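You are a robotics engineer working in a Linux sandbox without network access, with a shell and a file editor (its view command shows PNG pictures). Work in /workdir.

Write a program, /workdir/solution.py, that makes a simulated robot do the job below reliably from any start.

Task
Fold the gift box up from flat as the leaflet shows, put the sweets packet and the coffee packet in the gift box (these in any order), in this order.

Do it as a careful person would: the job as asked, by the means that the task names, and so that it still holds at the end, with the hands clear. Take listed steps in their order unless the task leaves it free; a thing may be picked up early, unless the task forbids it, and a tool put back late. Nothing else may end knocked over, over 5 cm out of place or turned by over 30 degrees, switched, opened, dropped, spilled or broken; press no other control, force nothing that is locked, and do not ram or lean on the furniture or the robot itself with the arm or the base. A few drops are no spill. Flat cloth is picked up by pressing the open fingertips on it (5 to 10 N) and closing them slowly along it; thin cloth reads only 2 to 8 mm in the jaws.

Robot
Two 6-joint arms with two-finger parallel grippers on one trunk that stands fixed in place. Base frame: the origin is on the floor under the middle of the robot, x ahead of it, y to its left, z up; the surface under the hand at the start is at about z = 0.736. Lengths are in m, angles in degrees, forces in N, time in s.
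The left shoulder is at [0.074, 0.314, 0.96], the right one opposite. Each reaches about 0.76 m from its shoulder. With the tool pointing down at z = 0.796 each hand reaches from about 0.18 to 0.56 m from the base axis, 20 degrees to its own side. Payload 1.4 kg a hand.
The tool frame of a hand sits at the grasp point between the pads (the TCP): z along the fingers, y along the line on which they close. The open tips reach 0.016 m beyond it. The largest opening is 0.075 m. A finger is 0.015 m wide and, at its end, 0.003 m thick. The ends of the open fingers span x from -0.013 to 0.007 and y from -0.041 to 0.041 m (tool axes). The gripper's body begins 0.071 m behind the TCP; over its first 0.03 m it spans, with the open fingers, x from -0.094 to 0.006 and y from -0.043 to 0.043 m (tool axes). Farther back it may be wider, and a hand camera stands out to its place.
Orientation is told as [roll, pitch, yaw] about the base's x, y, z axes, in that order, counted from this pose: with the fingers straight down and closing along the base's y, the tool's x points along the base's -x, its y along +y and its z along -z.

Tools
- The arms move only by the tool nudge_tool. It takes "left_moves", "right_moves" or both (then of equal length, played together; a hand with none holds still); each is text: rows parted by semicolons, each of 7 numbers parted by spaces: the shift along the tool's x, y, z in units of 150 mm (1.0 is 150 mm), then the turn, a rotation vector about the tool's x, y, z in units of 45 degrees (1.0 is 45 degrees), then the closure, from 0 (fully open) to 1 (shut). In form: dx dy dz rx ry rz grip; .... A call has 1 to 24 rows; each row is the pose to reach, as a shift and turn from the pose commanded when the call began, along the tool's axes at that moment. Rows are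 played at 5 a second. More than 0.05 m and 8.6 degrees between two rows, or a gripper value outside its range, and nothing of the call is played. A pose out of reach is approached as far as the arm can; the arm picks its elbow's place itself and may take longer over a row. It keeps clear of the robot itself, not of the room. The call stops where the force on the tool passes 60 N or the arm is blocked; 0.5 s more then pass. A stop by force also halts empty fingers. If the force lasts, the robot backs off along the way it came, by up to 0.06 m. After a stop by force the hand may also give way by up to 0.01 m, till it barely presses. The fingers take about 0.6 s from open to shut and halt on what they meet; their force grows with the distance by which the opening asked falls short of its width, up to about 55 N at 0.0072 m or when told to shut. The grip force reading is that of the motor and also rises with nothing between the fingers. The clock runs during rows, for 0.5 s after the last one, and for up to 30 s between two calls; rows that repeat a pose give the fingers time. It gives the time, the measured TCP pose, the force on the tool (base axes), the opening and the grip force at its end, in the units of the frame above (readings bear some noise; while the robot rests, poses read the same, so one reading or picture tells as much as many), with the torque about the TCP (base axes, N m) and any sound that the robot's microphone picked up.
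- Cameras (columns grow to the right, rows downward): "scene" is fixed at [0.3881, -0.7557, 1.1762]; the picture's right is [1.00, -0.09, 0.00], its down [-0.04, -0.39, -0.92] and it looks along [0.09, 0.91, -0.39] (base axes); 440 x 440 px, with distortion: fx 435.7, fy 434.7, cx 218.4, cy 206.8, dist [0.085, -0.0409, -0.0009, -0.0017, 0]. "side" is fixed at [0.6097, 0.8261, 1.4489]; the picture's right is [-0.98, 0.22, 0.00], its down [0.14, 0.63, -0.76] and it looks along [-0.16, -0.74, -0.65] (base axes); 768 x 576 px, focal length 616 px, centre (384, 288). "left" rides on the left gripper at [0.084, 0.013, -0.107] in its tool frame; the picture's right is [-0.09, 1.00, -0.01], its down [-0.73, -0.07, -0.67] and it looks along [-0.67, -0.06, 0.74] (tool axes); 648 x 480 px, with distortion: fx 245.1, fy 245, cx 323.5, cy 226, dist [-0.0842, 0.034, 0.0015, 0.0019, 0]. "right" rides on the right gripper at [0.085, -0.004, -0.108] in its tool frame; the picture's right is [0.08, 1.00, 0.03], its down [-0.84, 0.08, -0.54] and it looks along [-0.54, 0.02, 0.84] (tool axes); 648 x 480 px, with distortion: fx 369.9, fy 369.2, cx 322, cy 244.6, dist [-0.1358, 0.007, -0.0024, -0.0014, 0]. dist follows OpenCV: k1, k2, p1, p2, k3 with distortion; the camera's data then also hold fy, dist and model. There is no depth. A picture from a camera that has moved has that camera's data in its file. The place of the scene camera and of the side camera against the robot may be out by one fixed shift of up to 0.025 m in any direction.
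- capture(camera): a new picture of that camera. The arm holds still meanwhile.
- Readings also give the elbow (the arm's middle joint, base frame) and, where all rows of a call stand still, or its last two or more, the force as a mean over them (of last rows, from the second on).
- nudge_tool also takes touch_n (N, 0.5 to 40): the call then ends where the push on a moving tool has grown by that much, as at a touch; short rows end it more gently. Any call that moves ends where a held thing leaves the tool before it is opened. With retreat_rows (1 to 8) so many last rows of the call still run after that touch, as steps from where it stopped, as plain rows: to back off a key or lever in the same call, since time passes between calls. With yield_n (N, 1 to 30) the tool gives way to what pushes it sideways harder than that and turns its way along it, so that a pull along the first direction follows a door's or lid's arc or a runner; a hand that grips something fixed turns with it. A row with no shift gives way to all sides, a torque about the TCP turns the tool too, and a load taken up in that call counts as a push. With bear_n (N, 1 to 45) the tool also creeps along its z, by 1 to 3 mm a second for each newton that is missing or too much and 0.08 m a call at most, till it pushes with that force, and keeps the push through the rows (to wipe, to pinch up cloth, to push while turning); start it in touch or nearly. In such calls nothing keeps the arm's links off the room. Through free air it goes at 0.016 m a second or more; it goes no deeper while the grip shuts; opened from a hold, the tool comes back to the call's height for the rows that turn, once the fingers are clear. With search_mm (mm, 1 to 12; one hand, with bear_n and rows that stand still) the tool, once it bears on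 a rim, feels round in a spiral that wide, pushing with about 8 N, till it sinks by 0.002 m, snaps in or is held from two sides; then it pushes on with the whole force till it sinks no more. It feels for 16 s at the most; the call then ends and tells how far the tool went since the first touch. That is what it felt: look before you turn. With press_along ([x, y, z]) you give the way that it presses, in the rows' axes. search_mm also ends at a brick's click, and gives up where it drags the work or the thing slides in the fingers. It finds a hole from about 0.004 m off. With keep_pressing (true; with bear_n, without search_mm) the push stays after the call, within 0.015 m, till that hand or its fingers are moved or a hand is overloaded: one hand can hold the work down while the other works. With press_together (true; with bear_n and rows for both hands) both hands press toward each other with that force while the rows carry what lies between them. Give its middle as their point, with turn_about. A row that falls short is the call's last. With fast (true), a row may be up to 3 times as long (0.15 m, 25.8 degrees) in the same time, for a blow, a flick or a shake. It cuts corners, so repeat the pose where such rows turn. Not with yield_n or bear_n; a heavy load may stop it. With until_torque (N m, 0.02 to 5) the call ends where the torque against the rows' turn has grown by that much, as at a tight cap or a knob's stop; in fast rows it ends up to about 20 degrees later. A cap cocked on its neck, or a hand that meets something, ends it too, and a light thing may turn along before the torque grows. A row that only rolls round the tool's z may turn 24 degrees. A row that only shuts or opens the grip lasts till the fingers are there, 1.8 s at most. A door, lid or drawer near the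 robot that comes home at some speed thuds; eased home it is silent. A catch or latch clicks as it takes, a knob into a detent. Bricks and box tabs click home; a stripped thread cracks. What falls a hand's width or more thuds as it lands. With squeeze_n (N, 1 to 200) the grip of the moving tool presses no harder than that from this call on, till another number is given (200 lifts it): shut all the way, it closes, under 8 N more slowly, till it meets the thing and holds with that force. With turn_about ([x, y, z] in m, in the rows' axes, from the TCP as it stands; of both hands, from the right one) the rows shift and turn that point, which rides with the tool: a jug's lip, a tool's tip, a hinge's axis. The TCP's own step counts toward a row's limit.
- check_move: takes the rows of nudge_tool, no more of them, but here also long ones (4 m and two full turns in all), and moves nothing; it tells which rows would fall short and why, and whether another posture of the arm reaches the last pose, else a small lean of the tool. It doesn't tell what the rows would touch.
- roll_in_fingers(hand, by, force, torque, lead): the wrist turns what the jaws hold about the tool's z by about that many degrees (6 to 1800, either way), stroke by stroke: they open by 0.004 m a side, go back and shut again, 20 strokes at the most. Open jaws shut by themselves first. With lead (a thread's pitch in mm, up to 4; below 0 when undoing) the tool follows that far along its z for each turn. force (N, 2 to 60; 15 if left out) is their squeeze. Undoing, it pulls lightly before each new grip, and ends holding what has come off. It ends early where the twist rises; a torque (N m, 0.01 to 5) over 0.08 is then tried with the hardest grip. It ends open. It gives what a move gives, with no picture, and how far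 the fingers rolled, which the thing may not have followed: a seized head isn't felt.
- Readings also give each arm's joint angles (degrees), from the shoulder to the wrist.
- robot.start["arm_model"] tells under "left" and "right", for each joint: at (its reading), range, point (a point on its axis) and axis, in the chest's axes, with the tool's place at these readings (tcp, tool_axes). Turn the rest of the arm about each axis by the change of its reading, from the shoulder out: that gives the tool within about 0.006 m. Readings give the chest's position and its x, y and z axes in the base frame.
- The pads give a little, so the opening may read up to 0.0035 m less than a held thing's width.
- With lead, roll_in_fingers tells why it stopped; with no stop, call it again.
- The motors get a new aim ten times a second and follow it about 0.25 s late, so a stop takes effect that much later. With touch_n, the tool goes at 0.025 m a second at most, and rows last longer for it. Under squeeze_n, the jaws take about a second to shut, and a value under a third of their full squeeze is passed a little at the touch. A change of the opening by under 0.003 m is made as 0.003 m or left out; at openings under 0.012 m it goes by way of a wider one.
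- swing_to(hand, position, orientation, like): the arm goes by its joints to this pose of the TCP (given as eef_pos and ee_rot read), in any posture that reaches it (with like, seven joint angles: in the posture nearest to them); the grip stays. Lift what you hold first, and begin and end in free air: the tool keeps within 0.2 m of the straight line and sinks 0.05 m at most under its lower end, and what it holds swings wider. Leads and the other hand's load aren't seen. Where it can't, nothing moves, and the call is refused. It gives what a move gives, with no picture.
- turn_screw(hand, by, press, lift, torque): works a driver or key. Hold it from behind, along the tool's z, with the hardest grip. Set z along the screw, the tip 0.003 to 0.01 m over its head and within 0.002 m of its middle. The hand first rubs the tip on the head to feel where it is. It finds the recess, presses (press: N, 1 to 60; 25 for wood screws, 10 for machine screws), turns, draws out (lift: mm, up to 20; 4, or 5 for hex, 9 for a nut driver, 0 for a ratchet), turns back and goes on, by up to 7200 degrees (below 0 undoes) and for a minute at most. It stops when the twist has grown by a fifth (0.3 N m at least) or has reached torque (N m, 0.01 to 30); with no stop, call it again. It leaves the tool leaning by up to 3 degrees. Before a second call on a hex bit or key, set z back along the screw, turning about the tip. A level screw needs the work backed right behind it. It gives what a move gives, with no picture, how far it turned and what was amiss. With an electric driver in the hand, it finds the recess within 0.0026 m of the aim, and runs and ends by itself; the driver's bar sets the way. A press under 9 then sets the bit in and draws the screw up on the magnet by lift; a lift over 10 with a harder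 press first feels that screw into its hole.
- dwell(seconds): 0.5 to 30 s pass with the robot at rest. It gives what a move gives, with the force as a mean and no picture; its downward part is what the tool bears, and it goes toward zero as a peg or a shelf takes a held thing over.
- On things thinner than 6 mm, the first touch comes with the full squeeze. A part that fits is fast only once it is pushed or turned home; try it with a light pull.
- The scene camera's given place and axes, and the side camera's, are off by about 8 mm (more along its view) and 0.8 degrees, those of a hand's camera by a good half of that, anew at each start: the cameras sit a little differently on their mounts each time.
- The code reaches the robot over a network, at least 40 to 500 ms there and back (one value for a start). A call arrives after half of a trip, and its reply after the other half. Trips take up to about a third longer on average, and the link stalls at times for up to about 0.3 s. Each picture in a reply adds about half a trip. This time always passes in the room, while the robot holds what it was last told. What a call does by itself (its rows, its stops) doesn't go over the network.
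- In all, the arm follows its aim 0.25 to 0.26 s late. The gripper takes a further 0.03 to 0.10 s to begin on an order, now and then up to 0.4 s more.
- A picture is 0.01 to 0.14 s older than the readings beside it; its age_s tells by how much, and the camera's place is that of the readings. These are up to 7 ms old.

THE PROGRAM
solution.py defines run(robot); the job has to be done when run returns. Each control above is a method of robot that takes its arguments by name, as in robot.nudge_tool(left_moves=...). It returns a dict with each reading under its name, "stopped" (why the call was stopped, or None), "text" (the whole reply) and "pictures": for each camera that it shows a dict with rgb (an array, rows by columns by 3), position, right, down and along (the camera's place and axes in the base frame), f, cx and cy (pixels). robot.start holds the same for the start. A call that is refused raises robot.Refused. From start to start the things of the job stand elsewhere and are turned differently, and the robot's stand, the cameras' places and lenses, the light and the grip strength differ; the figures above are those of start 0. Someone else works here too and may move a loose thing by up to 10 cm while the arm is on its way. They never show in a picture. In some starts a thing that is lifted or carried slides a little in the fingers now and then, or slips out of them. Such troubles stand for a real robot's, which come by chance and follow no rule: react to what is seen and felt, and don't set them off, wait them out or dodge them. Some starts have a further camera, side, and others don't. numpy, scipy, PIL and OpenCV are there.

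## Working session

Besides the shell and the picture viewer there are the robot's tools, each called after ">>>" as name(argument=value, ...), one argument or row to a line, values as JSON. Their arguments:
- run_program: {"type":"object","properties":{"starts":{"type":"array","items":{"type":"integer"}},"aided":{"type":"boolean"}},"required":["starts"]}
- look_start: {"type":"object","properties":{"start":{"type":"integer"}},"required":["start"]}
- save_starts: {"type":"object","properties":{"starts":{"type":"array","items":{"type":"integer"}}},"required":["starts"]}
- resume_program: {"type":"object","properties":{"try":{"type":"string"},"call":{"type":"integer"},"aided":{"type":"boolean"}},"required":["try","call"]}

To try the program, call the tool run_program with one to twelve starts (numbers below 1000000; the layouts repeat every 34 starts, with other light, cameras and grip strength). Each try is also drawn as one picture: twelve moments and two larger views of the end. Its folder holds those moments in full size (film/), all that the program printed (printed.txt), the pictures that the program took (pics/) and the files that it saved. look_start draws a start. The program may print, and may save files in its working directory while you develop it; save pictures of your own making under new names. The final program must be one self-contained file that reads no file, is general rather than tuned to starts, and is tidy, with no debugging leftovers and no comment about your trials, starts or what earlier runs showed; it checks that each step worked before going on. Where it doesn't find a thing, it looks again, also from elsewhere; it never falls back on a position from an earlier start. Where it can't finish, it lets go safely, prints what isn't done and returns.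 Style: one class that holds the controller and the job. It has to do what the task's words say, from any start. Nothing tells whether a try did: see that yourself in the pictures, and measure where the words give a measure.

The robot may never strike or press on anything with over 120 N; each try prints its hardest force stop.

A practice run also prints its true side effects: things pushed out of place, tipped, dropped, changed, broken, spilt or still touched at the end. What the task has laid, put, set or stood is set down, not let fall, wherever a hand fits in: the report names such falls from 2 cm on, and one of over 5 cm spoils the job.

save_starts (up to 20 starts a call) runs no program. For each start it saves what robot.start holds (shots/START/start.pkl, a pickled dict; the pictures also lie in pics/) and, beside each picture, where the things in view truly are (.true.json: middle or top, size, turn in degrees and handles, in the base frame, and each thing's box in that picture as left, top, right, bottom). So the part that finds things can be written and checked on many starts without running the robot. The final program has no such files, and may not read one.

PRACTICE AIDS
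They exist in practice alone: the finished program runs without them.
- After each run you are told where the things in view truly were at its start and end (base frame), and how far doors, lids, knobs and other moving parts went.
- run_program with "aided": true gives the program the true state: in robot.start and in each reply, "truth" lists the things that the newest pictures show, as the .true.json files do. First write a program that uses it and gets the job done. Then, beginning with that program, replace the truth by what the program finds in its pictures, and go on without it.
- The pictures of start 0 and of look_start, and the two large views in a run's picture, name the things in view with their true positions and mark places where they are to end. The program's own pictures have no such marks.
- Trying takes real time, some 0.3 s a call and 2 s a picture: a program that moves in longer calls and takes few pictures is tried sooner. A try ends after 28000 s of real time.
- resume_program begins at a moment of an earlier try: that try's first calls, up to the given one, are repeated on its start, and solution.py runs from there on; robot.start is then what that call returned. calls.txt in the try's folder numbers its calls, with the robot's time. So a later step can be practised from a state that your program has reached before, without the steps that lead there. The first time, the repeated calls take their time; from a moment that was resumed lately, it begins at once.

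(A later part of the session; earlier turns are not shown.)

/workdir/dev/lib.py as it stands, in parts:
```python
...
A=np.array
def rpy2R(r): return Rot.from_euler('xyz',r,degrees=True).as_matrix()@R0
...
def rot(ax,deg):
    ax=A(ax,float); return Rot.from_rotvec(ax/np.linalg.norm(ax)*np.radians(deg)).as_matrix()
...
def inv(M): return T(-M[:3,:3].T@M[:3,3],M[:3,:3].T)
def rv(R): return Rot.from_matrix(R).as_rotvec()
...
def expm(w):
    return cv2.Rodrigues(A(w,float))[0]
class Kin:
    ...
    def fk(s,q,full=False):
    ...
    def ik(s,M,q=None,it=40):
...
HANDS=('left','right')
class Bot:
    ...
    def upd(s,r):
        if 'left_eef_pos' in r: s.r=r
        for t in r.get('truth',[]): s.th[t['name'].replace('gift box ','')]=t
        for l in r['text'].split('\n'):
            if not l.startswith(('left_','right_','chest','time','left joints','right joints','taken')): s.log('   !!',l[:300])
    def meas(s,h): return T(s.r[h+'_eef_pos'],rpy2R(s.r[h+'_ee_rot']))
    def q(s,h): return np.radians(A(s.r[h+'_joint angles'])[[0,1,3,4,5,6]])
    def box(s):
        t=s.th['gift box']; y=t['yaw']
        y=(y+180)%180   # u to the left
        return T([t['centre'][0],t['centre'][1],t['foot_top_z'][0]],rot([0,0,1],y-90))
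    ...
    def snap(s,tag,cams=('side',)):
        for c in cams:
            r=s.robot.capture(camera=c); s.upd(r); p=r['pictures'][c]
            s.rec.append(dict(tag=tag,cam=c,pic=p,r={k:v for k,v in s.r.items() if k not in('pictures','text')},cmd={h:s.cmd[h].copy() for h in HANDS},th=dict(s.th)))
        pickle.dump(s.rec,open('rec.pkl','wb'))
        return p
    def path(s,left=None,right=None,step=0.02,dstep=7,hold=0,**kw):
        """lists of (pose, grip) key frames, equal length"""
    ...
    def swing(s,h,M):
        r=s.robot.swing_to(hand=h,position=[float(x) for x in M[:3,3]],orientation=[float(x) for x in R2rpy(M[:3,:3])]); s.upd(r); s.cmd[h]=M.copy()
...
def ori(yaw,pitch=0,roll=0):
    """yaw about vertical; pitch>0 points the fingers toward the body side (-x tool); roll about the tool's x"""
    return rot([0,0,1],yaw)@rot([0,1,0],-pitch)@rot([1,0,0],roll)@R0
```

View /workdir/tmp/m.png

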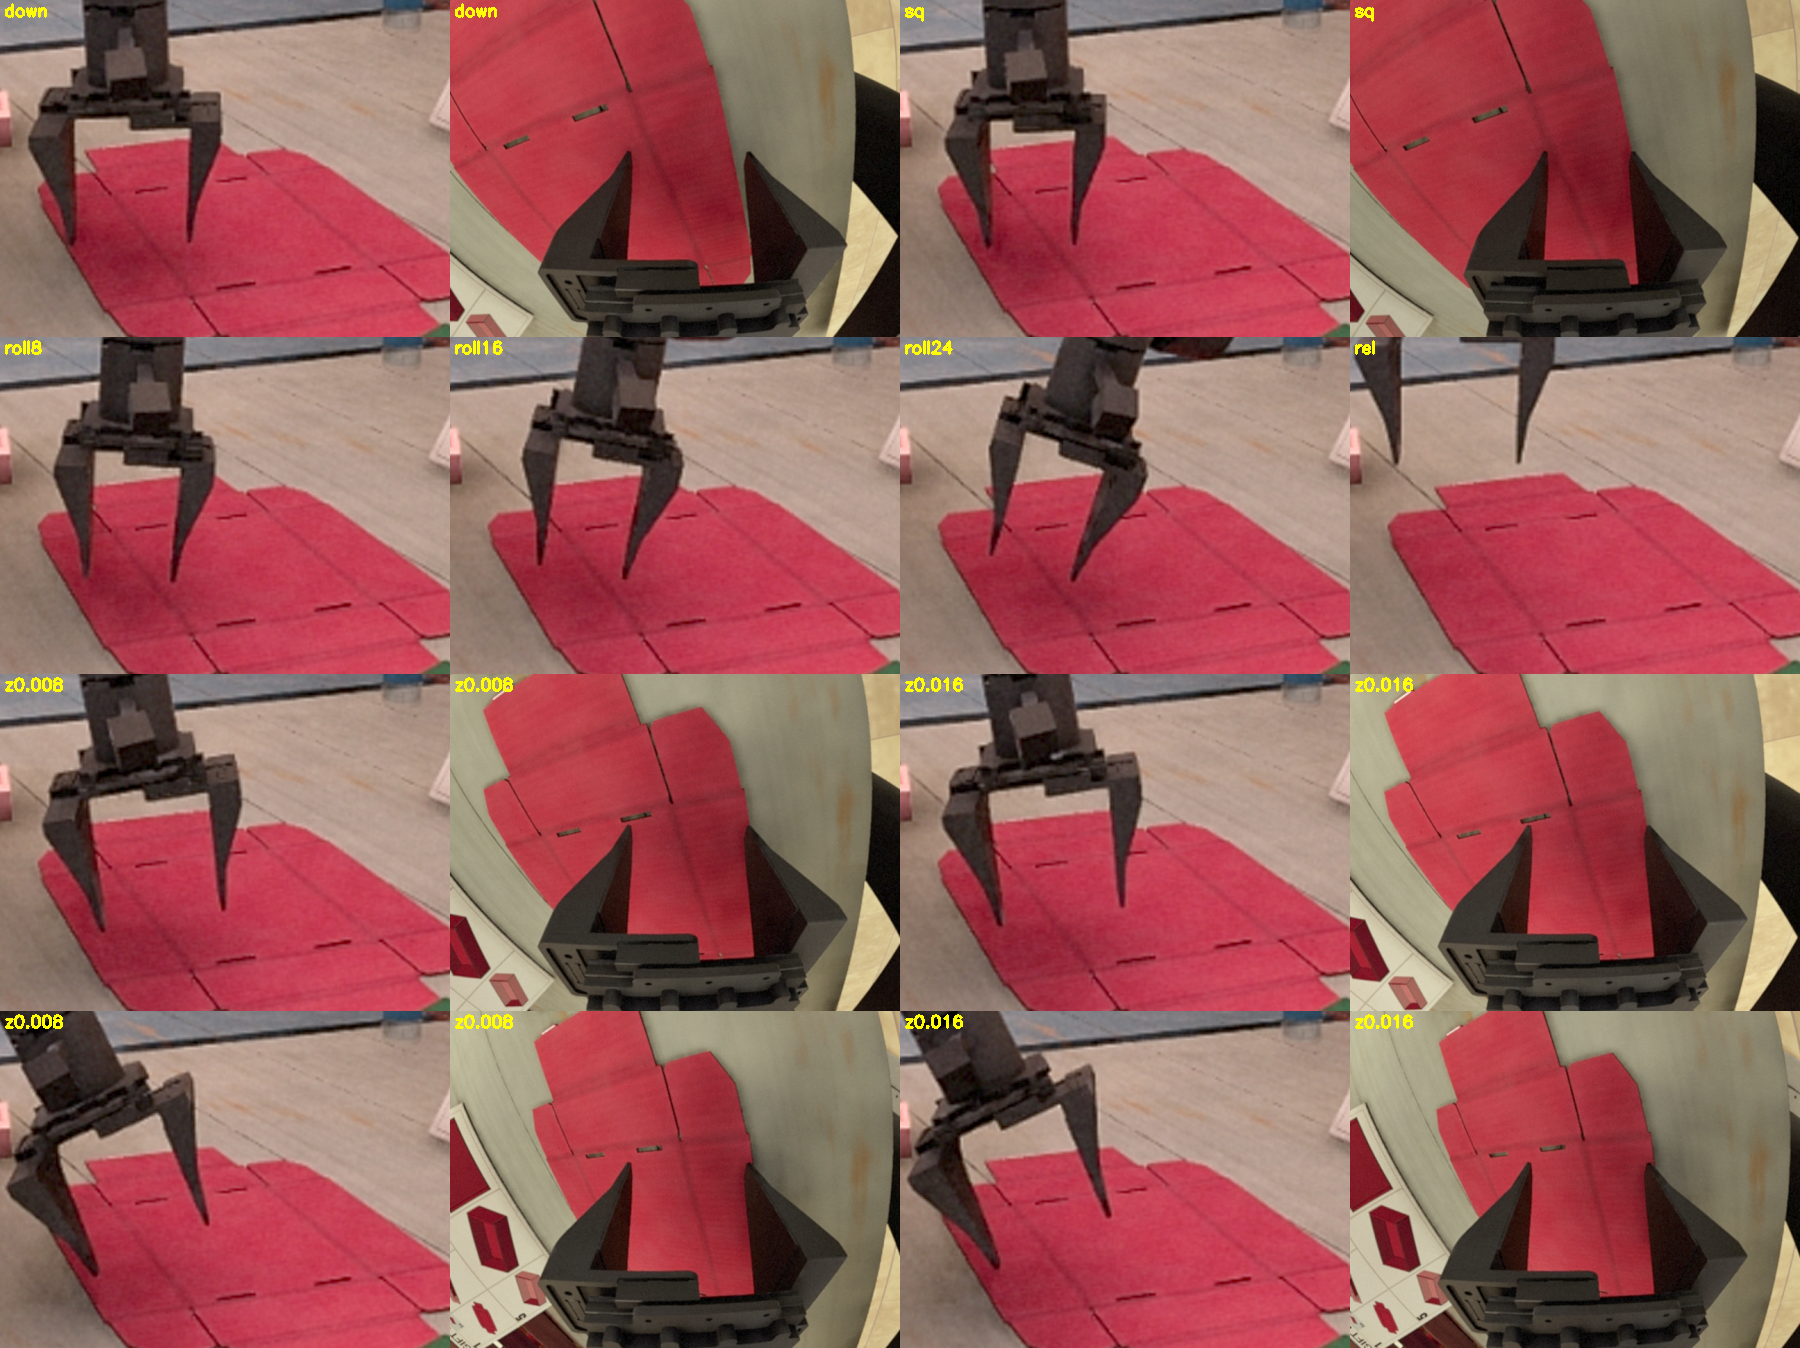

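```bash
cd /workdir; cat > tmp/geo.py <<'E'
import pickle,json,glob,numpy as np,collections,cv2
D=collections.defaultdict(list)
for s in range(34):
    T={}
    for f in glob.glob(f'shots/{s}/pics/*.true.json'):
        for t in json.load(open(f))['things']: T[t['name']]=t
    b=T['gift box']; c=np.array(b['centre'])
    d=np.array(T['gift box right inner wall']['centre'])-T['gift box left inner wall']['centre']; u=d/np.linalg.norm(d); v=np.array([-u[1],u[0],0])
    for n,t in T.items():
        if not n.startswith('gift box'): continue
        for k in('centre','pivot','handles','top'):
            if k in t:
                p=np.array(t[k]).reshape(-1)[:3]-c; D[n[9:],k].append([p@u,p@v,p[2]+c[2]-b['foot_top_z'][0]])
for k in sorted(D):
    if 'left' not in k[0]: print(k,np.round(np.mean(D[k],0)*1e3,1),np.round(np.std(D[k],0)*1e3,1))
# rectified view
d=pickle.load(open('shots/20/start.pkl','rb')); p=d['pictures']['side']
d=pickle.load(open('shots/10/start.pkl','rb')); p=d['pictures']['side']
b=[t for t in json.load(open('shots/10/pics/000_side.true.json'))['things'] if t['name']=='gift box'][0]
a=np.radians(b['yaw']); u=np.array([np.cos(a),np.sin(a),0]); v=np.array([-u[1],u[0],0])
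U,V=np.meshgrid(np.arange(-780,780)/3000,np.arange(-450,450)/3000)
X=np.array(b['centre'])+U[...,None]*u+V[...,None]*v-p['position']; z=X@p['along']
im=cv2.remap(p['rgb'][:,:,::-1].copy(),(p['cx']+p['f']*(X@p['right'])/z).astype('f4'),(p['cy']+p['f']*(X@p['down'])/z).astype('f4'),cv2.INTER_CUBIC)
for i in range(-25,26,5): cv2.line(im,(780+i*30,0),(780+i*30,12),(0,0,0))
cv2.imwrite('tmp/m.png',im)
E
python3 tmp/geo.py
```

```text
Traceback (most recent call last):
  File "/workdir/tmp/geo.py", line 8, in <module>
    d=np.array(T['gift box right inner wall']['centre'])-T['gift box left inner wall']['centre']; u=d/np.linalg.norm(d); v=np.array([-u[1],u[0],0])
               ~^^^^^^^^^^^^^^^^^^^^^^^^^^^^^
KeyError: 'gift box right inner wall'
```

View /workdir/tmp/m.png

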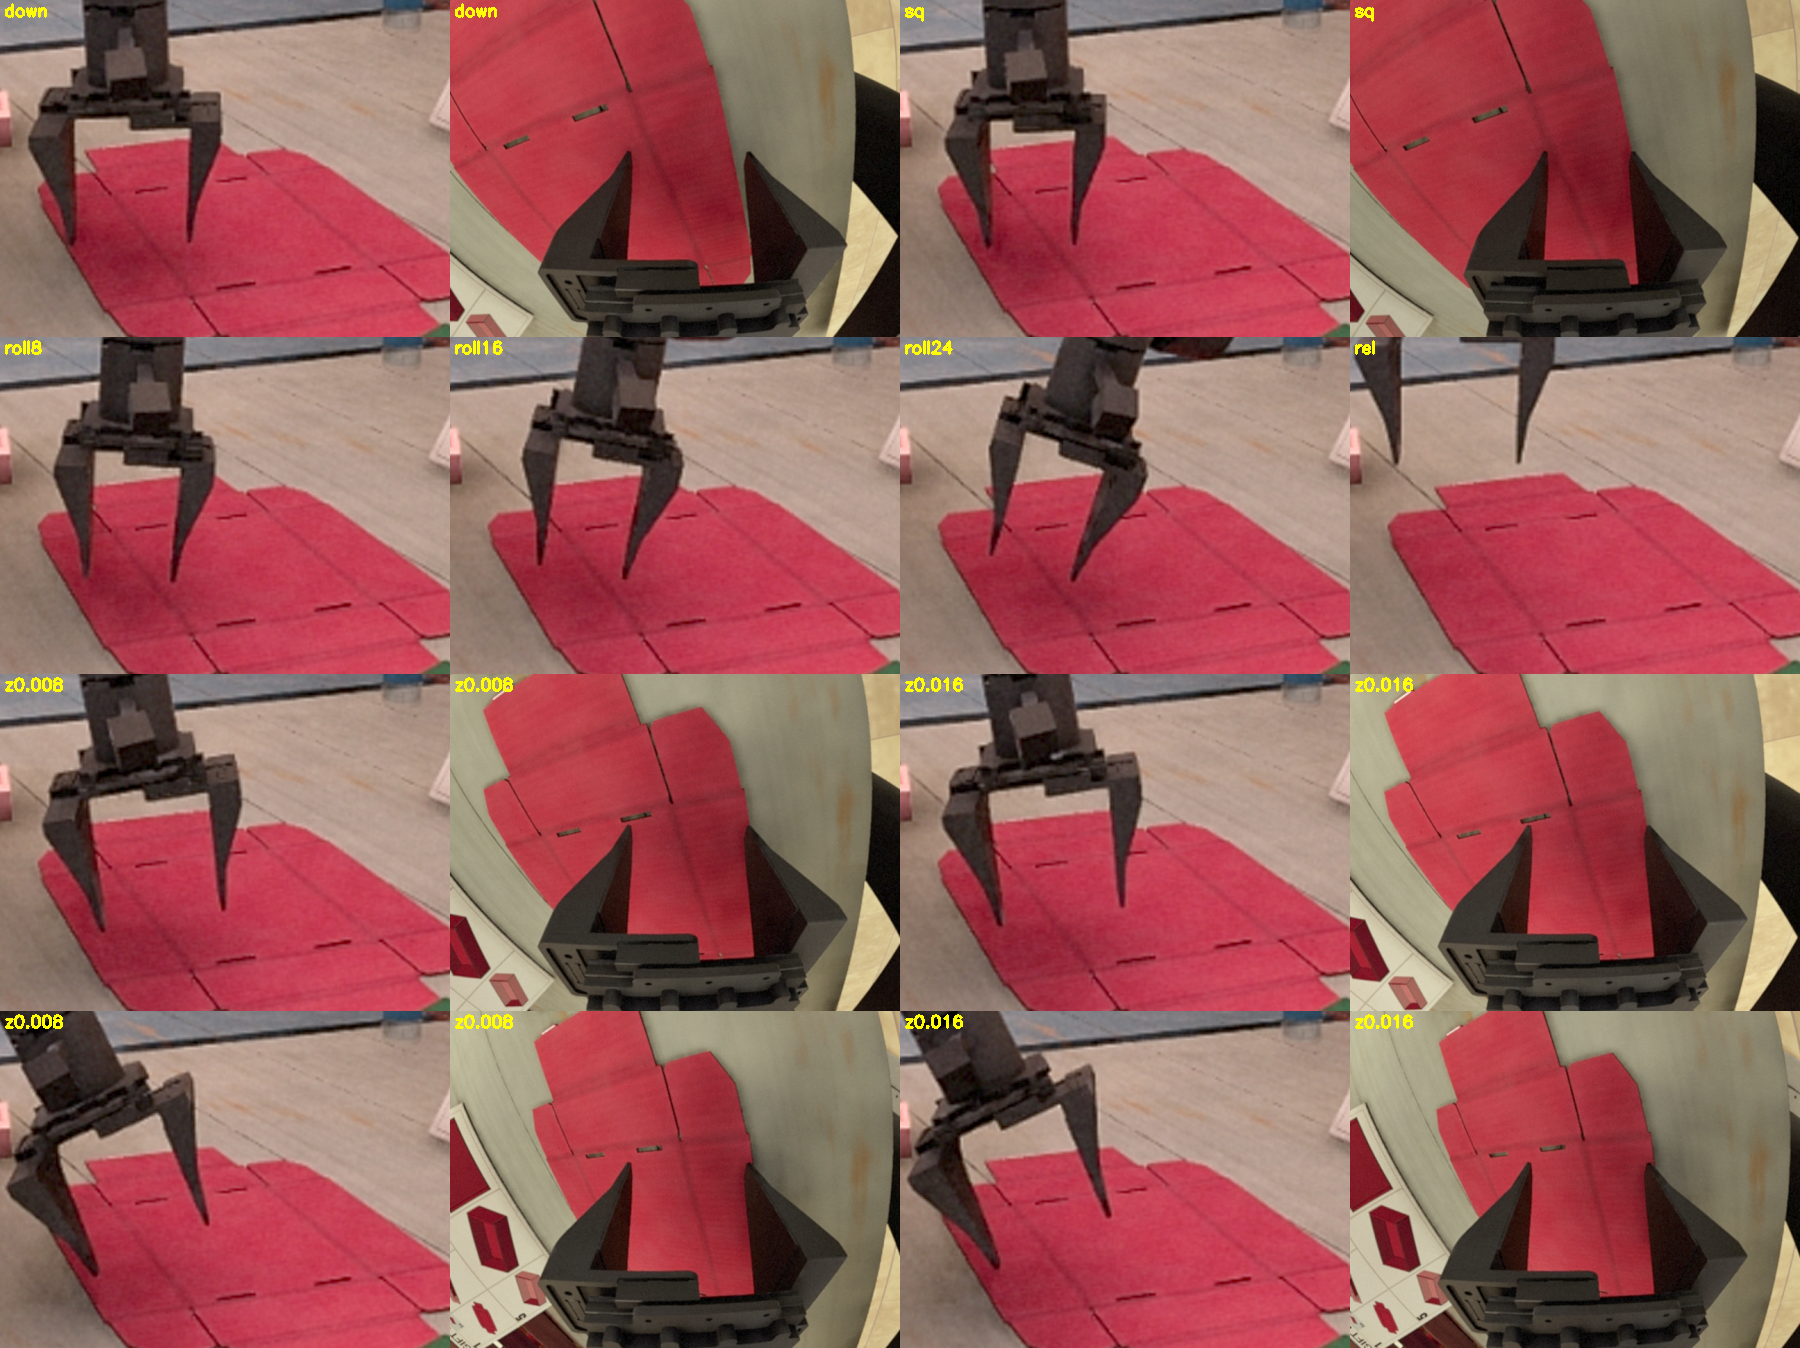

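```bash
cd /workdir; sed -i "s/^    b=T\['gift box'\]; c=/    if 'gift box right inner wall' not in T or 'gift box left inner wall' not in T: continue\n&/" tmp/geo.py; python3 tmp/geo.py || rm tmp/m.png
```

```text
('', 'centre') [0.  0.  1.5] [0.  0.  0.5]
('back wall', 'centre') [-0.  95.7  1.5] [0.4 0.5 0.5]
('back wall', 'pivot') [-0.1 66.5  1.5] [0.4 0.4 0.5]
('front wall', 'centre') [ -0.1 -95.7   1.5] [0.5 0.5 0.5]
('front wall', 'pivot') [ -0.  -66.5   1.5] [0.5 0.5 0.5]
('inside', 'top') [0.  4.1 3. ] [0.4 0.5 0. ]
('right back ear', 'centre') [134.5  94.4   1.5] [0.4 0.5 0.5]
('right back ear', 'handles') [159.3  90.2   1.5] [0.4 0.5 0.5]
('right back ear', 'pivot') [104.8  96.3   1.5] [0.5 0.5 0.5]
('right front ear', 'centre') [134.5 -94.2   1.5] [0.4 0.5 0.5]
('right front ear', 'handles') [159.4 -90.3   1.5] [0.3 0.5 0.5]
('right front ear', 'pivot') [104.9 -96.2   1.5] [0.4 0.4 0.5]
('right inner wall', 'centre') [2.017e+02 1.000e-01 1.500e+00] [0.3 0.4 0.5]
('right inner wall', 'handles') [222.4   0.    1.5] [0.4 0.4 0.5]
('right inner wall', 'pivot') [173.    0.    1.5] [0.4 0.5 0.5]
('right outer wall', 'centre') [137.4  -0.    1.5] [0.3 0.4 0.5]
('right outer wall', 'pivot') [108.3   0.    1.5] [0.3 0.5 0.5]
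('right wall top', 'centre') [169.7  -0.    1.5] [0.4 0.5 0.5]
('right wall top', 'pivot') [166.3   0.    1.5] [0.4 0.4 0.5]
```

View /workdir/tmp/m.png

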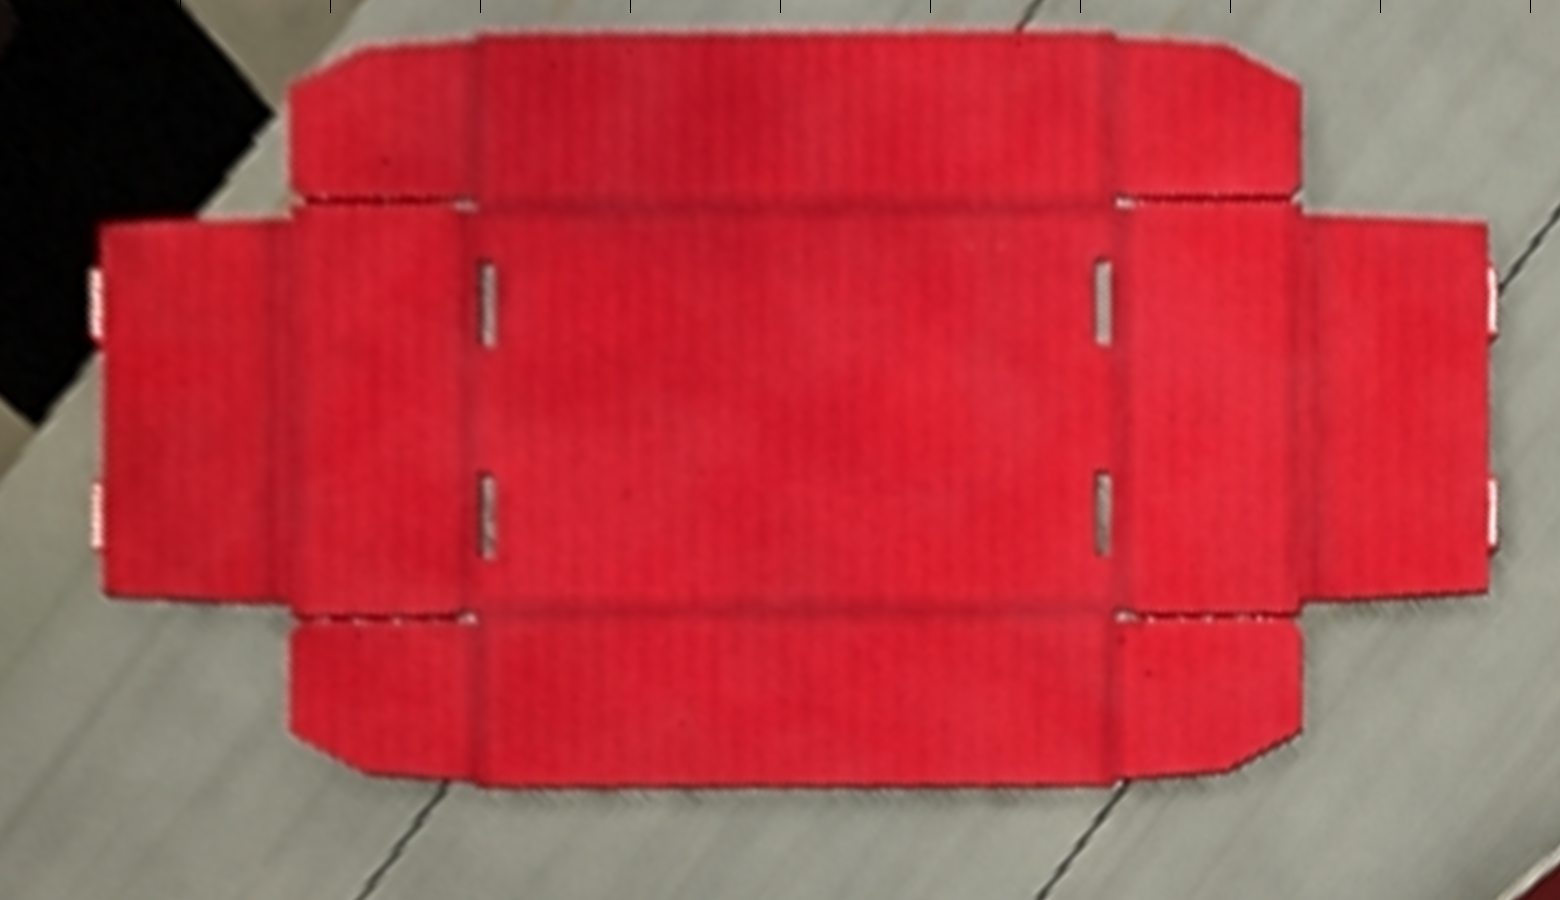

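```bash
cd /workdir; cat > solution.py <<'E'
import sys; sys.path.insert(0,'/workdir/dev')
from lib import *
def run(robot):
    b=Bot(robot); B=b.box(); RB=B[:3,:3]; P=lambda x,y,z:(B@A([x,y,z,1]))[:3]
    data=[]; rng=np.random.default_rng(0)
    park={'left':T([0.25,0.42,0.95],ori(0)),'right':T([0.25,-0.42,0.95],ori(0))}
    for h in HANDS: b.swing(h,park[h])
    for h,sg in (('left',1),('right',-1)):
        K=b.kin[h]
        for base in (T([0.36,sg*0.06,0.86],ori(-sg*90,20)),T([0.44,sg*0.15,0.84],ori(-sg*30,20)),T([0.30,sg*0.12,0.90],ori(-sg*40,0))):
            b.swing(h,base); q0,e=K.ik(base,b.q(h)); q=q0.copy()
            for i in range(9):
                d=rng.choice([-1,1],6)*np.radians([3,3,3,7,7,8])*rng.uniform(0.7,1,6)
                if i%3==0: q=q0+d*0.7; last=d
                elif i%3==1: q=q+np.sign(q-qp)*np.radians([.3,.3,.3,.6,.6,.6])
                else: q=q0+d*0.3
                qp=K.ik(b.cmd[h],b.q(h))[0]
                if i%3==0: pass
                r=b.path(**{h:[K.fk(q)]},step=0.01 if i%2 else 0.03,dstep=3 if i%2 else 6)
                data.append(dict(h=h,qc=q.copy(),qp=qp,meas=b.meas(h),qr=b.q(h),F=b.r[h+'_force'],short='reach' in r['text']))
                if i%3==0 or i==8: b.snap(f'{h}{i}',[h])
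        b.swing(h,park[h])
    pickle.dump((data,robot.start['arm_model']),open('data.pkl','wb'))
E
cat > tmp/an1.py <<'E'
import sys,glob; sys.path.insert(0,'/workdir/dev')
from lib import *
np.set_printoptions(linewidth=200,suppress=True,precision=2)
for run in sorted(glob.glob('runs/*/data.pkl')):
    data,am=pickle.load(open(run,'rb')); print(run)
    for h in HANDS:
        K=Kin(am[h]); D=[d for d in data if d['h']==h]; O=[];S=[];E=[]
        for j,d in enumerate(D):
            qm,_=K.ik(d['meas'],d['qr']); E.append(np.linalg.norm((K.fk(d['qr'])-d['meas'])[:3,3])*1e3)
            O.append(np.degrees(d['qc']-qm)); S.append(np.degrees(d['qr']-D[j-1]['qr']) if j%9 else np.zeros(6))
        O=A(O);S=A(S)
        print(h,'fk err mm',np.mean(E).round(2),np.max(E).round(2),'short',sum(d['short'] for d in D))
        for g in range(3):
            o=O[g*9:g*9+9]; s=S[g*9:g*9+9]
            print('  ',' | '.join(f"{np.mean(o[s[:,i]>.15,i]):+.2f}~{np.std(o[s[:,i]>.15,i]):.2f} {np.mean(o[s[:,i]<-.15,i]):+.2f}~{np.std(o[s[:,i]<-.15,i]):.2f}" for i in range(6)))
E
```

```text
(no output)
```

>>> run_program(
  starts=[4,29],
  aided=true,
)

```text
start 4: the program ran to its end; ended at 73 s after 88 calls; force stops 0; side effects: none; picture: runs/007_start4/film.png
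truly, at the start (base frame, m): gift box middle [0.407, -0.094, 0.732], turned -87.0 degrees; sweets packet middle [0.253, 0.223, 0.745], turned -95.0 degrees; gift box inside top [0.411, -0.094, 0.734], turned -87.0 degrees; coffee packet middle [0.424, -0.394, 0.749], turned 28.0 degrees; gift box left front ear middle [0.306, 0.036, 0.732], turned to 0.0 degrees (shut 90.0, open 0.0); gift box left outer wall middle [0.4, 0.044, 0.732], turned to 0.0 degrees (shut 90.0, open 0.0); gift box left wall top middle [0.398, 0.076, 0.732], turned to 0.0 degrees (shut 90.0, open 0.0); gift box left inner wall middle [0.397, 0.108, 0.732], turned to 0.0 degrees (shut 90.0, open 0.0); gift box front wall middle [0.311, -0.099, 0.732], turned to 0.0 degrees (shut 90.0, open 0.0); gift box right front ear middle [0.319, -0.233, 0.732], turned to 0.0 degrees (shut 90.0, open 0.0); gift box right wall top middle [0.415, -0.263, 0.732], turned to 0.0 degrees (shut 90.0, open 0.0); gift box left back ear middle [0.494, 0.045, 0.732], turned to 0.0 degrees (shut 90.0, open 0.0); gift box right outer wall middle [0.414, -0.231, 0.732], turned to 0.0 degrees (shut 90.0, open 0.0); gift box right inner wall middle [0.417, -0.295, 0.732], turned to 0.0 degrees (shut 90.0, open 0.0); gift box back wall middle [0.502, -0.089, 0.732], turned to 0.0 degrees (shut 90.0, open 0.0); gift box right back ear middle [0.508, -0.224, 0.732], turned to 0.0 degrees (shut 90.0, open 0.0)
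truly, at the end (base frame, m): gift box middle [0.407, -0.094, 0.732], turned -87.0 degrees; sweets packet middle [0.253, 0.223, 0.745], turned -95.0 degrees; gift box inside top [0.411, -0.094, 0.734], turned -87.0 degrees; coffee packet middle [0.424, -0.394, 0.749], turned 28.0 degrees; gift box right front ear middle [0.319, -0.233, 0.732], turned to 0.0 degrees (shut 90.0, open 0.0); gift box right inner wall middle [0.417, -0.295, 0.732], turned to 0.0 degrees (shut 90.0, open 0.0); gift box right wall top middle [0.415, -0.263, 0.732], turned to 0.0 degrees (shut 90.0, open 0.0); gift box right outer wall middle [0.414, -0.231, 0.732], turned to 0.0 degrees (shut 90.0, open 0.0); gift box right back ear middle [0.508, -0.224, 0.732], turned to 0.0 degrees (shut 90.0, open 0.0); gift box front wall middle [0.311, -0.099, 0.732], turned to 0.0 degrees (shut 90.0, open 0.0); gift box left inner wall middle [0.397, 0.108, 0.732], turned to 0.0 degrees (shut 90.0, open 0.0); gift box left wall top middle [0.398, 0.076, 0.732], turned to 0.0 degrees (shut 90.0, open 0.0); gift box left front ear middle [0.306, 0.036, 0.732], turned to 0.0 degrees (shut 90.0, open 0.0)
truly, parts that move: gift box left front ear turns from 90 (shut) to 0 (open) degrees: 0 at the start, 0 to 0 on the way, 0 at the end; gift box left outer wall turns from 90 (shut) to 0 (open) degrees: 0 at the start, 0 to 0 on the way, 0 at the end; gift box left wall top turns from 90 (shut) to 0 (open) degrees: 0 at the start, 0 to 0 on the way, 0 at the end; gift box left inner wall turns from 90 (shut) to 0 (open) degrees: 0 at the start, 0 to 0 on the way, 0 at the end; gift box front wall turns from 90 (shut) to 0 (open) degrees: 0 at the start, 0 to 0 on the way, 0 at the end; gift box right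 front ear turns from 90 (shut) to 0 (open) degrees: 0 at the start, 0 to 0 on the way, 0 at the end; gift box right wall top turns from 90 (shut) to 0 (open) degrees: 0 at the start, 0 to 0 on the way, 0 at the end; gift box left back ear turns from 90 (shut) to 0 (open) degrees: 0 at the start, 0 to 0 on the way, 0 at the end

start 29: the program ran to its end; ended at 77 s after 88 calls; force stops 0; side effects: none; picture: runs/007_start29/film.png
truly, at the start (base frame, m): gift box middle [0.439, -0.029, 0.739], turned -73.0 degrees; sweets packet middle [0.351, 0.266, 0.753], turned 11.0 degrees; gift box inside top [0.443, -0.028, 0.74], turned -73.0 degrees; coffee packet middle [0.348, -0.41, 0.755], turned -43.0 degrees; gift box right front ear middle [0.389, -0.186, 0.739], turned to 0.0 degrees (shut 90.0, open 0.0); gift box right outer wall middle [0.48, -0.16, 0.739], turned to 0.0 degrees (shut 90.0, open 0.0); gift box right wall top middle [0.49, -0.191, 0.739], turned to 0.0 degrees (shut 90.0, open 0.0); gift box front wall middle [0.348, -0.058, 0.739], turned to 0.0 degrees (shut 90.0, open 0.0); gift box right inner wall middle [0.499, -0.222, 0.739], turned to 0.0 degrees (shut 90.0, open 0.0); gift box right back ear middle [0.569, -0.129, 0.739], turned to 0.0 degrees (shut 90.0, open 0.0); leaflet middle [0.679, -0.265, 0.87], turned -109.0 degrees; gift box left front ear middle [0.309, 0.071, 0.739], turned to 0.0 degrees (shut 90.0, open 0.0); gift box back wall middle [0.53, -0.001, 0.739], turned to 0.0 degrees (shut 90.0, open 0.0); gift box left inner wall middle [0.379, 0.163, 0.739], turned to 0.0 degrees (shut 90.0, open 0.0); gift box left outer wall middle [0.398, 0.102, 0.739], turned to 0.0 degrees (shut 90.0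, open 0.0); gift box left wall top middle [0.388, 0.133, 0.739], turned to 0.0 degrees (shut 90.0, open 0.0)
truly, at the end (base frame, m): gift box middle [0.439, -0.029, 0.739], turned -73.0 degrees; sweets packet middle [0.351, 0.266, 0.753], turned 11.0 degrees; gift box inside top [0.443, -0.028, 0.74], turned -73.0 degrees; coffee packet middle [0.348, -0.41, 0.755], turned -43.0 degrees; gift box right front ear middle [0.389, -0.186, 0.739], turned to 0.0 degrees (shut 90.0, open 0.0); gift box left inner wall middle [0.379, 0.163, 0.739], turned to 0.0 degrees (shut 90.0, open 0.0); gift box right inner wall middle [0.499, -0.222, 0.739], turned to 0.0 degrees (shut 90.0, open 0.0); gift box left wall top middle [0.388, 0.133, 0.739], turned to 0.0 degrees (shut 90.0, open 0.0); gift box right wall top middle [0.49, -0.191, 0.739], turned to 0.0 degrees (shut 90.0, open 0.0); gift box right outer wall middle [0.48, -0.16, 0.739], turned to 0.0 degrees (shut 90.0, open 0.0); gift box left outer wall middle [0.398, 0.102, 0.739], turned to 0.0 degrees (shut 90.0, open 0.0); gift box left front ear middle [0.309, 0.071, 0.739], turned to 0.0 degrees (shut 90.0, open 0.0); gift box front wall middle [0.348, -0.058, 0.739], turned to 0.0 degrees (shut 90.0, open 0.0); gift box left back ear middle [0.489, 0.128, 0.739], turned to 0.0 degrees (shut 90.0, open 0.0)
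truly, parts that move: gift box right front ear turns from 90 (shut) to 0 (open) degrees: 0 at the start, 0 to 0 on the way, 0 at the end; gift box right outer wall turns from 90 (shut) to 0 (open) degrees: 0 at the start, 0 to 0 on the way, 0 at the end; gift box right wall top turns from 90 (shut) to 0 (open) degrees: 0 at the start, 0 to 0 on the way, 0 at the end; gift box front wall turns from 90 (shut) to 0 (open) degrees: 0 at the start, 0 to 0 on the way, 0 at the end; gift box right inner wall turns from 90 (shut) to 0 (open) degrees: 0 at the start, 0 to 0 on the way, 0 at the end; gift box right back ear turns from 90 (shut) to 0 (open) degrees: 0 at the start, 0 to 0 on the way, 0 at the end; gift box left front ear turns from 90 (shut) to 0 (open) degrees: 0 at the start, 0 to 0 on the way, 0 at the end; gift box back wall turns from 90 (shut) to 0 (open) degrees: 0 at the start, 0 to 0 on the way, 0 at the end
```

```bash
cd /workdir; python3 tmp/an1.py 2>/dev/null; cat runs/00[78]*/log.txt | cut -c1-200 | head
```

```text
runs/007_start29/data.pkl
left fk err mm 0.39 0.71 short 0
   +0.38~0.14 -0.39~0.08 | +0.02~1.03 -1.88~0.08 | +1.06~0.09 -0.84~0.13 | +1.18~0.22 -1.60~0.19 | +1.07~0.09 -0.84~0.87 | +0.76~0.15 -0.81~0.26
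   +0.39~0.11 -0.56~0.10 | +1.05~0.07 +nan~nan | +1.04~0.21 -1.00~0.08 | +1.12~0.24 -1.68~0.35 | +1.22~0.24 -1.18~0.06 | +0.78~0.21 -1.05~0.25
   +0.44~0.09 -0.51~0.06 | +0.90~0.06 -1.55~0.01 | +1.00~0.20 -0.92~0.10 | +1.24~0.11 -1.30~0.18 | +1.14~0.12 -1.29~0.27 | +0.93~0.18 -1.29~0.19
right fk err mm 0.35 0.63 short 0
   +0.49~0.10 -0.56~0.07 | +0.79~0.49 -1.63~0.00 | +0.14~1.04 -1.20~0.06 | +1.37~0.16 -1.44~0.33 | +1.41~0.10 -1.51~0.16 | +0.88~0.25 -1.25~0.21
   +0.54~0.05 -0.14~0.18 | +0.95~0.58 -1.86~0.02 | +0.79~0.32 -0.88~0.00 | +1.21~0.24 -1.34~0.12 | +1.26~0.19 -0.99~0.24 | +1.06~0.14 -0.81~0.17
   +0.29~0.06 -0.51~0.12 | +nan~nan +nan~nan | +0.69~0.05 -1.12~0.38 | +1.24~0.26 -1.42~0.29 | +1.29~0.31 -1.30~0.17 | +0.87~0.05 -1.20~0.24
runs/007_start4/data.pkl
left fk err mm 0.35 0.75 short 0
   +0.42~0.07 -0.34~0.10 | +0.93~0.21 -1.89~0.23 | +1.14~0.20 -1.02~0.07 | +1.51~0.23 -1.74~0.22 | +1.10~0.15 -1.31~0.16 | +0.99~0.17 -0.99~0.15
   +0.26~0.04 -0.37~0.05 | +1.00~0.08 -1.45~0.23 | +1.03~0.25 -0.89~0.92 | +1.48~0.26 -1.76~0.41 | +1.15~0.24 -1.14~0.15 | +1.03~0.17 -1.18~0.30
   +0.30~0.08 -0.42~0.08 | +1.18~0.11 -1.71~0.14 | +0.98~0.16 -1.08~0.00 | +1.31~0.31 -1.31~0.71 | +1.08~0.07 -1.31~0.23 | +1.03~0.18 -1.57~0.16
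right fk err mm 0.41 0.8 short 0
   +0.35~0.02 -0.52~0.08 | +1.36~0.12 +nan~nan | +0.87~0.13 -1.15~0.15 | +1.29~0.26 -1.72~0.33 | +1.33~0.11 -1.37~0.26 | +1.00~0.15 -1.20~0.21
   +0.49~0.16 -0.19~0.17 | +1.02~0.06 -1.83~0.02 | +0.93~0.17 -1.12~0.11 | +1.54~0.24 -1.30~0.21 | +1.34~0.25 -1.08~0.44 | +1.23~0.33 -1.01~0.26
   +0.59~0.06 -0.19~0.12 | +0.85~0.18 -1.36~0.06 | +0.80~0.40 -1.29~0.07 | +1.36~0.17 -1.31~0.39 | +1.31~0.26 -1.25~0.10 | +1.09~0.09 -0.90~0.13
```

```bash
cd /workdir; cat > dev/vis.py <<'E'
from lib import *
from scipy.ndimage import map_coordinates
Q=A([(125,0),(125,105.5),(123,106),(120.5,144),(107,168),(73,168),(64,168),(61.5,230.5),(0,230.5)])/1e3  # (x across, y along)
OUT=np.vstack([Q[1:-1],(Q*[-1,1])[::-1][1:-1],(Q*[-1,-1])[1:-1],(Q*[1,-1])[::-1][1:-1]])
def samples(poly,ds=0.004):
    P=[];N=[]
    for a,b in zip(poly,np.roll(poly,-1,0)):
        L=np.linalg.norm(b-a); n=int(L/ds)
        for i in range(n):
            p=a+(b-a)*(i+.5)/n
            if abs(p[1])>0.23 and 0.021<abs(p[0])<0.05: continue
            P.append(p); N.append([(b-a)[1]/L,-(b-a)[0]/L])
    return A(P),A(N)
SP,SN=samples(OUT)
def camT(p): 
    u,_,vt=np.linalg.svd(A([p['right'],p['down'],p['along']]).T); return T(p['position'],u@vt)
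def proj(p,X):
    """X in camera axes"""
    z=np.maximum(X[...,2],1e-4); x=X[...,0]/z; y=X[...,1]/z; k=p.get('dist',np.zeros(5)); r2=x*x+y*y
    ok=(X[...,2]>0.01)&(1+3*k[0]*r2+5*k[1]*r2**2>0.15)&(r2<3.5)
    g=1+k[0]*r2+k[1]*r2**2+k[4]*r2**3
    xd=x*g+2*k[2]*x*y+k[3]*(r2+2*x*x); yd=y*g+k[2]*(r2+2*y*y)+2*k[3]*x*y
    return np.stack([p['cx']+p['f']*xd,p['cy']+p.get('fy',p['f'])*yd],-1),ok
def tf(M,X): return X@M[:3,:3].T+M[:3,3]
def redness(p):
    im=cv2.GaussianBlur(p['rgb'].astype('f4'),(0,0),0.7)
    return (im[...,0]-im[...,1])/(im[...,0]+im[...,1]+20), im.max(2)
def fit_flat(p,C,verbose=False):
    """C: camera<-box"""
    red,val=redness(p); H,W=red.shape; im=p['rgb'].astype('f4'); 
    for rng in (45,30,20,12,8,5,4,4):
        eye=inv(C)[:3,3]; front=((eye[:2]-SP)*SN).sum(1)>0
        X=np.c_[SP,np.where(front,0,0.003)]; u,ok=proj(p,tf(C,X)); 
        t,_=proj(p,tf(C,X+1e-3*np.c_[-SN[:,1],SN[:,0],0*SN[:,0]])); o,_=proj(p,tf(C,X+1e-3*np.c_[SN,0*SN[:,0]]))
        t=t-u; n=np.c_[t[:,1],-t[:,0]]; n/=np.linalg.norm(n,axis=1)[:,None]+1e-9; n*=np.sign(((o-u)*n).sum(1))[:,None]
        ok&=(u[:,0]>4)&(u[:,0]<W-5)&(u[:,1]>4)&(u[:,1]<H-5)
        s=np.arange(-rng-4,rng+4.01,0.5); G=u[:,None]+s[None,:,None]*n[:,None]
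        r=map_coordinates(red,[G[...,1],G[...,0]],order=1,cval=np.nan); v=map_coordinates(val,[G[...,1],G[...,0]],order=1)
        g=map_coordinates(im[...,1],[G[...,1],G[...,0]],order=1)
        sc=np.where((r[:,:-16]>0.3)&(r[:,16:]<0.2)&(g[:,16:]>g[:,:-16]+15),(r[:,6:-10]-r[:,10:-6])*(1-0.3*np.abs(s[8:-8])/rng),0); sc=np.nan_to_num(sc)
        j=sc.argmax(1); i=np.arange(len(j)); ok&=sc[i,j]>0.04
        w=j[:,None]+np.arange(17); gg=g[i[:,None],w]; fr=(gg[:,-1:]-gg)/(gg[:,-1:]-gg[:,:1]+1e-6)
        d=s[j]+0.5*(np.clip(fr,0,1).sum(1)-0.5)
        if ok.sum()<15: return None
        X=X[ok];n=n[ok];tg=u[ok]+d[ok,None]*n
        for it in range(3):
            f=lambda x:((proj(p,tf(C@T(x[:3],expm(x[3:])),X))[0]-tg)*n).sum(1)
            e=f(np.zeros(6)); J=A([(f(np.eye(6)[k]*1e-5)-e)/1e-5 for k in range(6)]).T
            w=1/(1+(e/(rng/6))**2); Hs=J.T@(J*w[:,None]); x=-np.linalg.solve(Hs+np.diag([1/.02**2]*3+[1/.05**2]*3)*rng/6,J.T@(w*e)); C=C@T(x[:3],expm(x[3:]))
    return C,np.median(np.abs(e)),int((np.abs(e)<1.5).sum()),Hs,tg
E
cat > tmp/an2.py <<'E'
import sys,glob; sys.path.insert(0,'/workdir/dev')
from vis import *
from scipy.optimize import least_squares
np.set_printoptions(linewidth=200,suppress=True,precision=1)
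for run in sorted(glob.glob('runs/007*/rec.pkl')):
    rec=pickle.load(open(run,'rb')); print(run); am=pickle.load(open(run.replace('rec','data'),'rb'))[1]
    th=rec[-1]['th']; t=th['gift box']; d=A(th['left inner wall']['centre'])-th['right inner wall']['centre']
    B=T([*t['centre'][:2],t['centre'][2]-0.0015],rot([0,0,1],np.degrees(np.arctan2(d[1],d[0]))-90)); ims=[]
    for h in HANDS:
        D=[]
        for e in rec:
            if e['cam']!=h: continue
            p=e['pic']; o=fit_flat(p,inv(camT(p))@B)
            if o is None: print('fail'); continue
            C=o[0]; Wc=B@inv(C); M=T(e['r'][h+'_eef_pos'],rpy2R(e['r'][h+'_ee_rot'])); X=inv(M)@camT(p); Mt=Wc@inv(X)
            if len(D)%2==0: print(h,f'res {o[1]:.2f} n {o[2]} tcp err',(Mt-M)[:3,3]*1e3,'rot',np.degrees(rv(Mt[:3,:3]@M[:3,:3].T)))
            D.append((M,X,C,o[3]))
        K=Kin(am[h]); qs=[K.ik(d[0])[0] for d in D]
        def res(x,raw=False):
            r=[]
            for (M,X,C,Hs),q in zip(D,qs):
                Cp=inv(K.fk(q+x[:6])@X@T(x[6:9],expm(x[9:12])))@B; E=inv(C)@Cp; e=np.r_[E[:3,3],rv(E[:3,:3])]
                r.append(e if raw else np.linalg.cholesky(np.linalg.inv(np.linalg.inv(Hs)+np.diag([1e-3]*3+[.004]*3)**2)).T@e)
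            return A(r) if raw else np.r_[np.ravel(r),x[:6]/0.05,x[6:9]/0.004,x[9:12]/0.007]
        x=least_squares(res,np.zeros(12)).x; r=res(x,True)
        print(h,'dq',np.degrees(x[:6]),'cam',x[6:9]*1e3,np.degrees(x[9:]),'rms mm',np.sqrt((r[:,:3]**2).mean(0))*1e3,'deg',np.degrees(np.sqrt((r[:,3:]**2).mean(0))))
E
python3 tmp/an2.py
```

```text
runs/007_start29/rec.pkl
left res 0.11 n 212 tcp err [-0.3 -2.7  3.1] rot [-0.5 -2.8  1. ]
left res 0.11 n 223 tcp err [-1.3 -3.2  3.3] rot [-0.6 -2.6  0.9]
left res 0.14 n 230 tcp err [-1.5 -3.1  4.3] rot [ 0.3 -3.4  0.6]
left res 0.15 n 147 tcp err [-1.7 -4.1  4.2] rot [-0.  -3.3  0.4]
left res 0.10 n 206 tcp err [-0.9 -6.1  1.7] rot [-0.8 -3.5 -0. ]
left res 0.11 n 230 tcp err [-1.1 -4.4  2.5] rot [-0.7 -3.5  0.5]
left dq [ 1.2 -1.1  2.2 -3.5  1.8  1.4] cam [-0.4  0.7 -5. ] [-0.6  0.1  0.2] rms mm [1.8 1.7 0.9] deg [0.2 0.2 0.3]
right res 0.10 n 147 tcp err [ 3.9 -6.8 -1.9] rot [-2.4  0.6  0.5]
right res 0.08 n 160 tcp err [ 1.3 -4.  -1.6] rot [-2.3  0.6  0.8]
right res 0.10 n 160 tcp err [ 0.3 -1.4 -0.7] rot [-1.1  1.7  0.5]
right res 0.14 n 169 tcp err [ 1.4 -3.9 -0. ] rot [-1.3  1.7 -0. ]
right res 0.12 n 228 tcp err [ 3.3 -6.3  0.8] rot [-2.1  0.6  0.3]
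right res 0.12 n 170 tcp err [ 4.6 -3.4  3.5] rot [-2.   0.6 -0. ]
right dq [ 0.7  1.1 -0.8  1.   1.9  0.2] cam [-4.3  2.6 -2.8] [0.2 0.7 0.7] rms mm [1.3 2.2 0.9] deg [0.2 0.3 0.3]
runs/007_start4/rec.pkl
left res 0.15 n 226 tcp err [6.2 9.4 2. ] rot [2.1 2.2 2.2]
left res 0.17 n 224 tcp err [5.3 8.7 0.7] rot [1.9 2.2 2.1]
left res 0.27 n 155 tcp err [4.1 9.  1.4] rot [1.  2.2 1.5]
left res 0.28 n 134 tcp err [3.5 7.5 1.5] rot [0.5 2.3 1.5]
left res 0.18 n 219 tcp err [8.1 8.4 3.9] rot [1.5 1.3 1.5]
left res 0.19 n 223 tcp err [ 8.2 11.5  5. ] rot [1.9 1.5 1.9]
left dq [-0.8  1.3 -1.5  2.5  1.   1.1] cam [ 5.4  5.3 -1.3] [-0.1 -0.3 -0.4] rms mm [1.5 2.3 0.8] deg [0.2 0.2 0.3]
right res 0.11 n 149 tcp err [  0.5 -13.    4.1] rot [-1.4  0.7  0.4]
right res 0.15 n 146 tcp err [ -1.8 -10.4   4.9] rot [-1.3  0.7  0.8]
right res 0.16 n 122 tcp err [-8.5 -2.   4.9] rot [-0.4  1.4  0.5]
right res 0.14 n 120 tcp err [-7.  -4.4  5.7] rot [-0.4  1.4  0.1]
right res 0.17 n 238 tcp err [-2.4 -5.6  9.2] rot [-1.2  0.7  0.2]
right res 0.17 n 190 tcp err [-0.1 -3.9  9.9] rot [-0.9  0.5 -0.1]
right dq [ 0.4  0.9 -0.5  0.5  1.2  0.1] cam [ -0.5   2.7 -11.7] [0.1 0.8 0.6] rms mm [1.4 1.7 1. ] deg [0.2 0.3 0.3]
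```

```bash
cd /workdir; cat > tmp/an3.py <<'E'
import sys,glob; sys.path.insert(0,'/workdir/dev')
from vis import *
ims=[]
for s,h in ((1,'right'),(4,'right'),(10,'right'),(20,'right'),(2,'left'),(5,'left'),(7,'left'),(11,'left')):
    d=pickle.load(open(f'shots/{s}/start.pkl','rb')); p=d['pictures'][h]; M=T(d[h+'_eef_pos'],rpy2R(d[h+'_ee_rot'])); C=inv(camT(p))@M
    print(s,h,np.round(inv(C)[:3,3],3),p['f'])
    row=[]
    for sg in(-1,1):
        u,_=proj(p,tf(C,A([[-0.003,sg*0.039,0.016],[0.0045,sg*0.0375,0.016],[0.0045,sg*0.0405,0.016],[-0.0105,sg*0.0375,0.016],[-0.0105,sg*0.0405,0.016]]))); k=4
        W=np.array([[k,0,110-k*u[0,0]],[0,k,110-k*u[0,1]]]); im=cv2.warpAffine(p['rgb'][:,:,::-1].copy(),W,(220,330),flags=cv2.INTER_CUBIC); im=(255*(im/255.)**0.5).astype('u1')
        for q in u: cv2.circle(im,tuple((W@[*q,1]).astype(int).tolist()),2,(0,255,0),-1)
        row.append(im)
    ims.append(np.hstack(row))
cv2.imwrite('tmp/m.png',np.vstack([np.hstack(ims[:4]),np.hstack(ims[4:])]))
E
python3 tmp/an3.py
```

```text
1 right [ 0.08  -0.004 -0.108] 279.5
4 right [ 0.077 -0.014 -0.106] 333.4
10 right [ 0.082 -0.005 -0.106] 249.8
20 right [ 0.081 -0.012 -0.109] 253.8
2 left [ 0.085  0.008 -0.106] 298.1
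5 left [ 0.084  0.01  -0.104] 243.9
7 left [ 0.085  0.005 -0.102] 286.9
11 left [ 0.08   0.014 -0.105] 335.4
```

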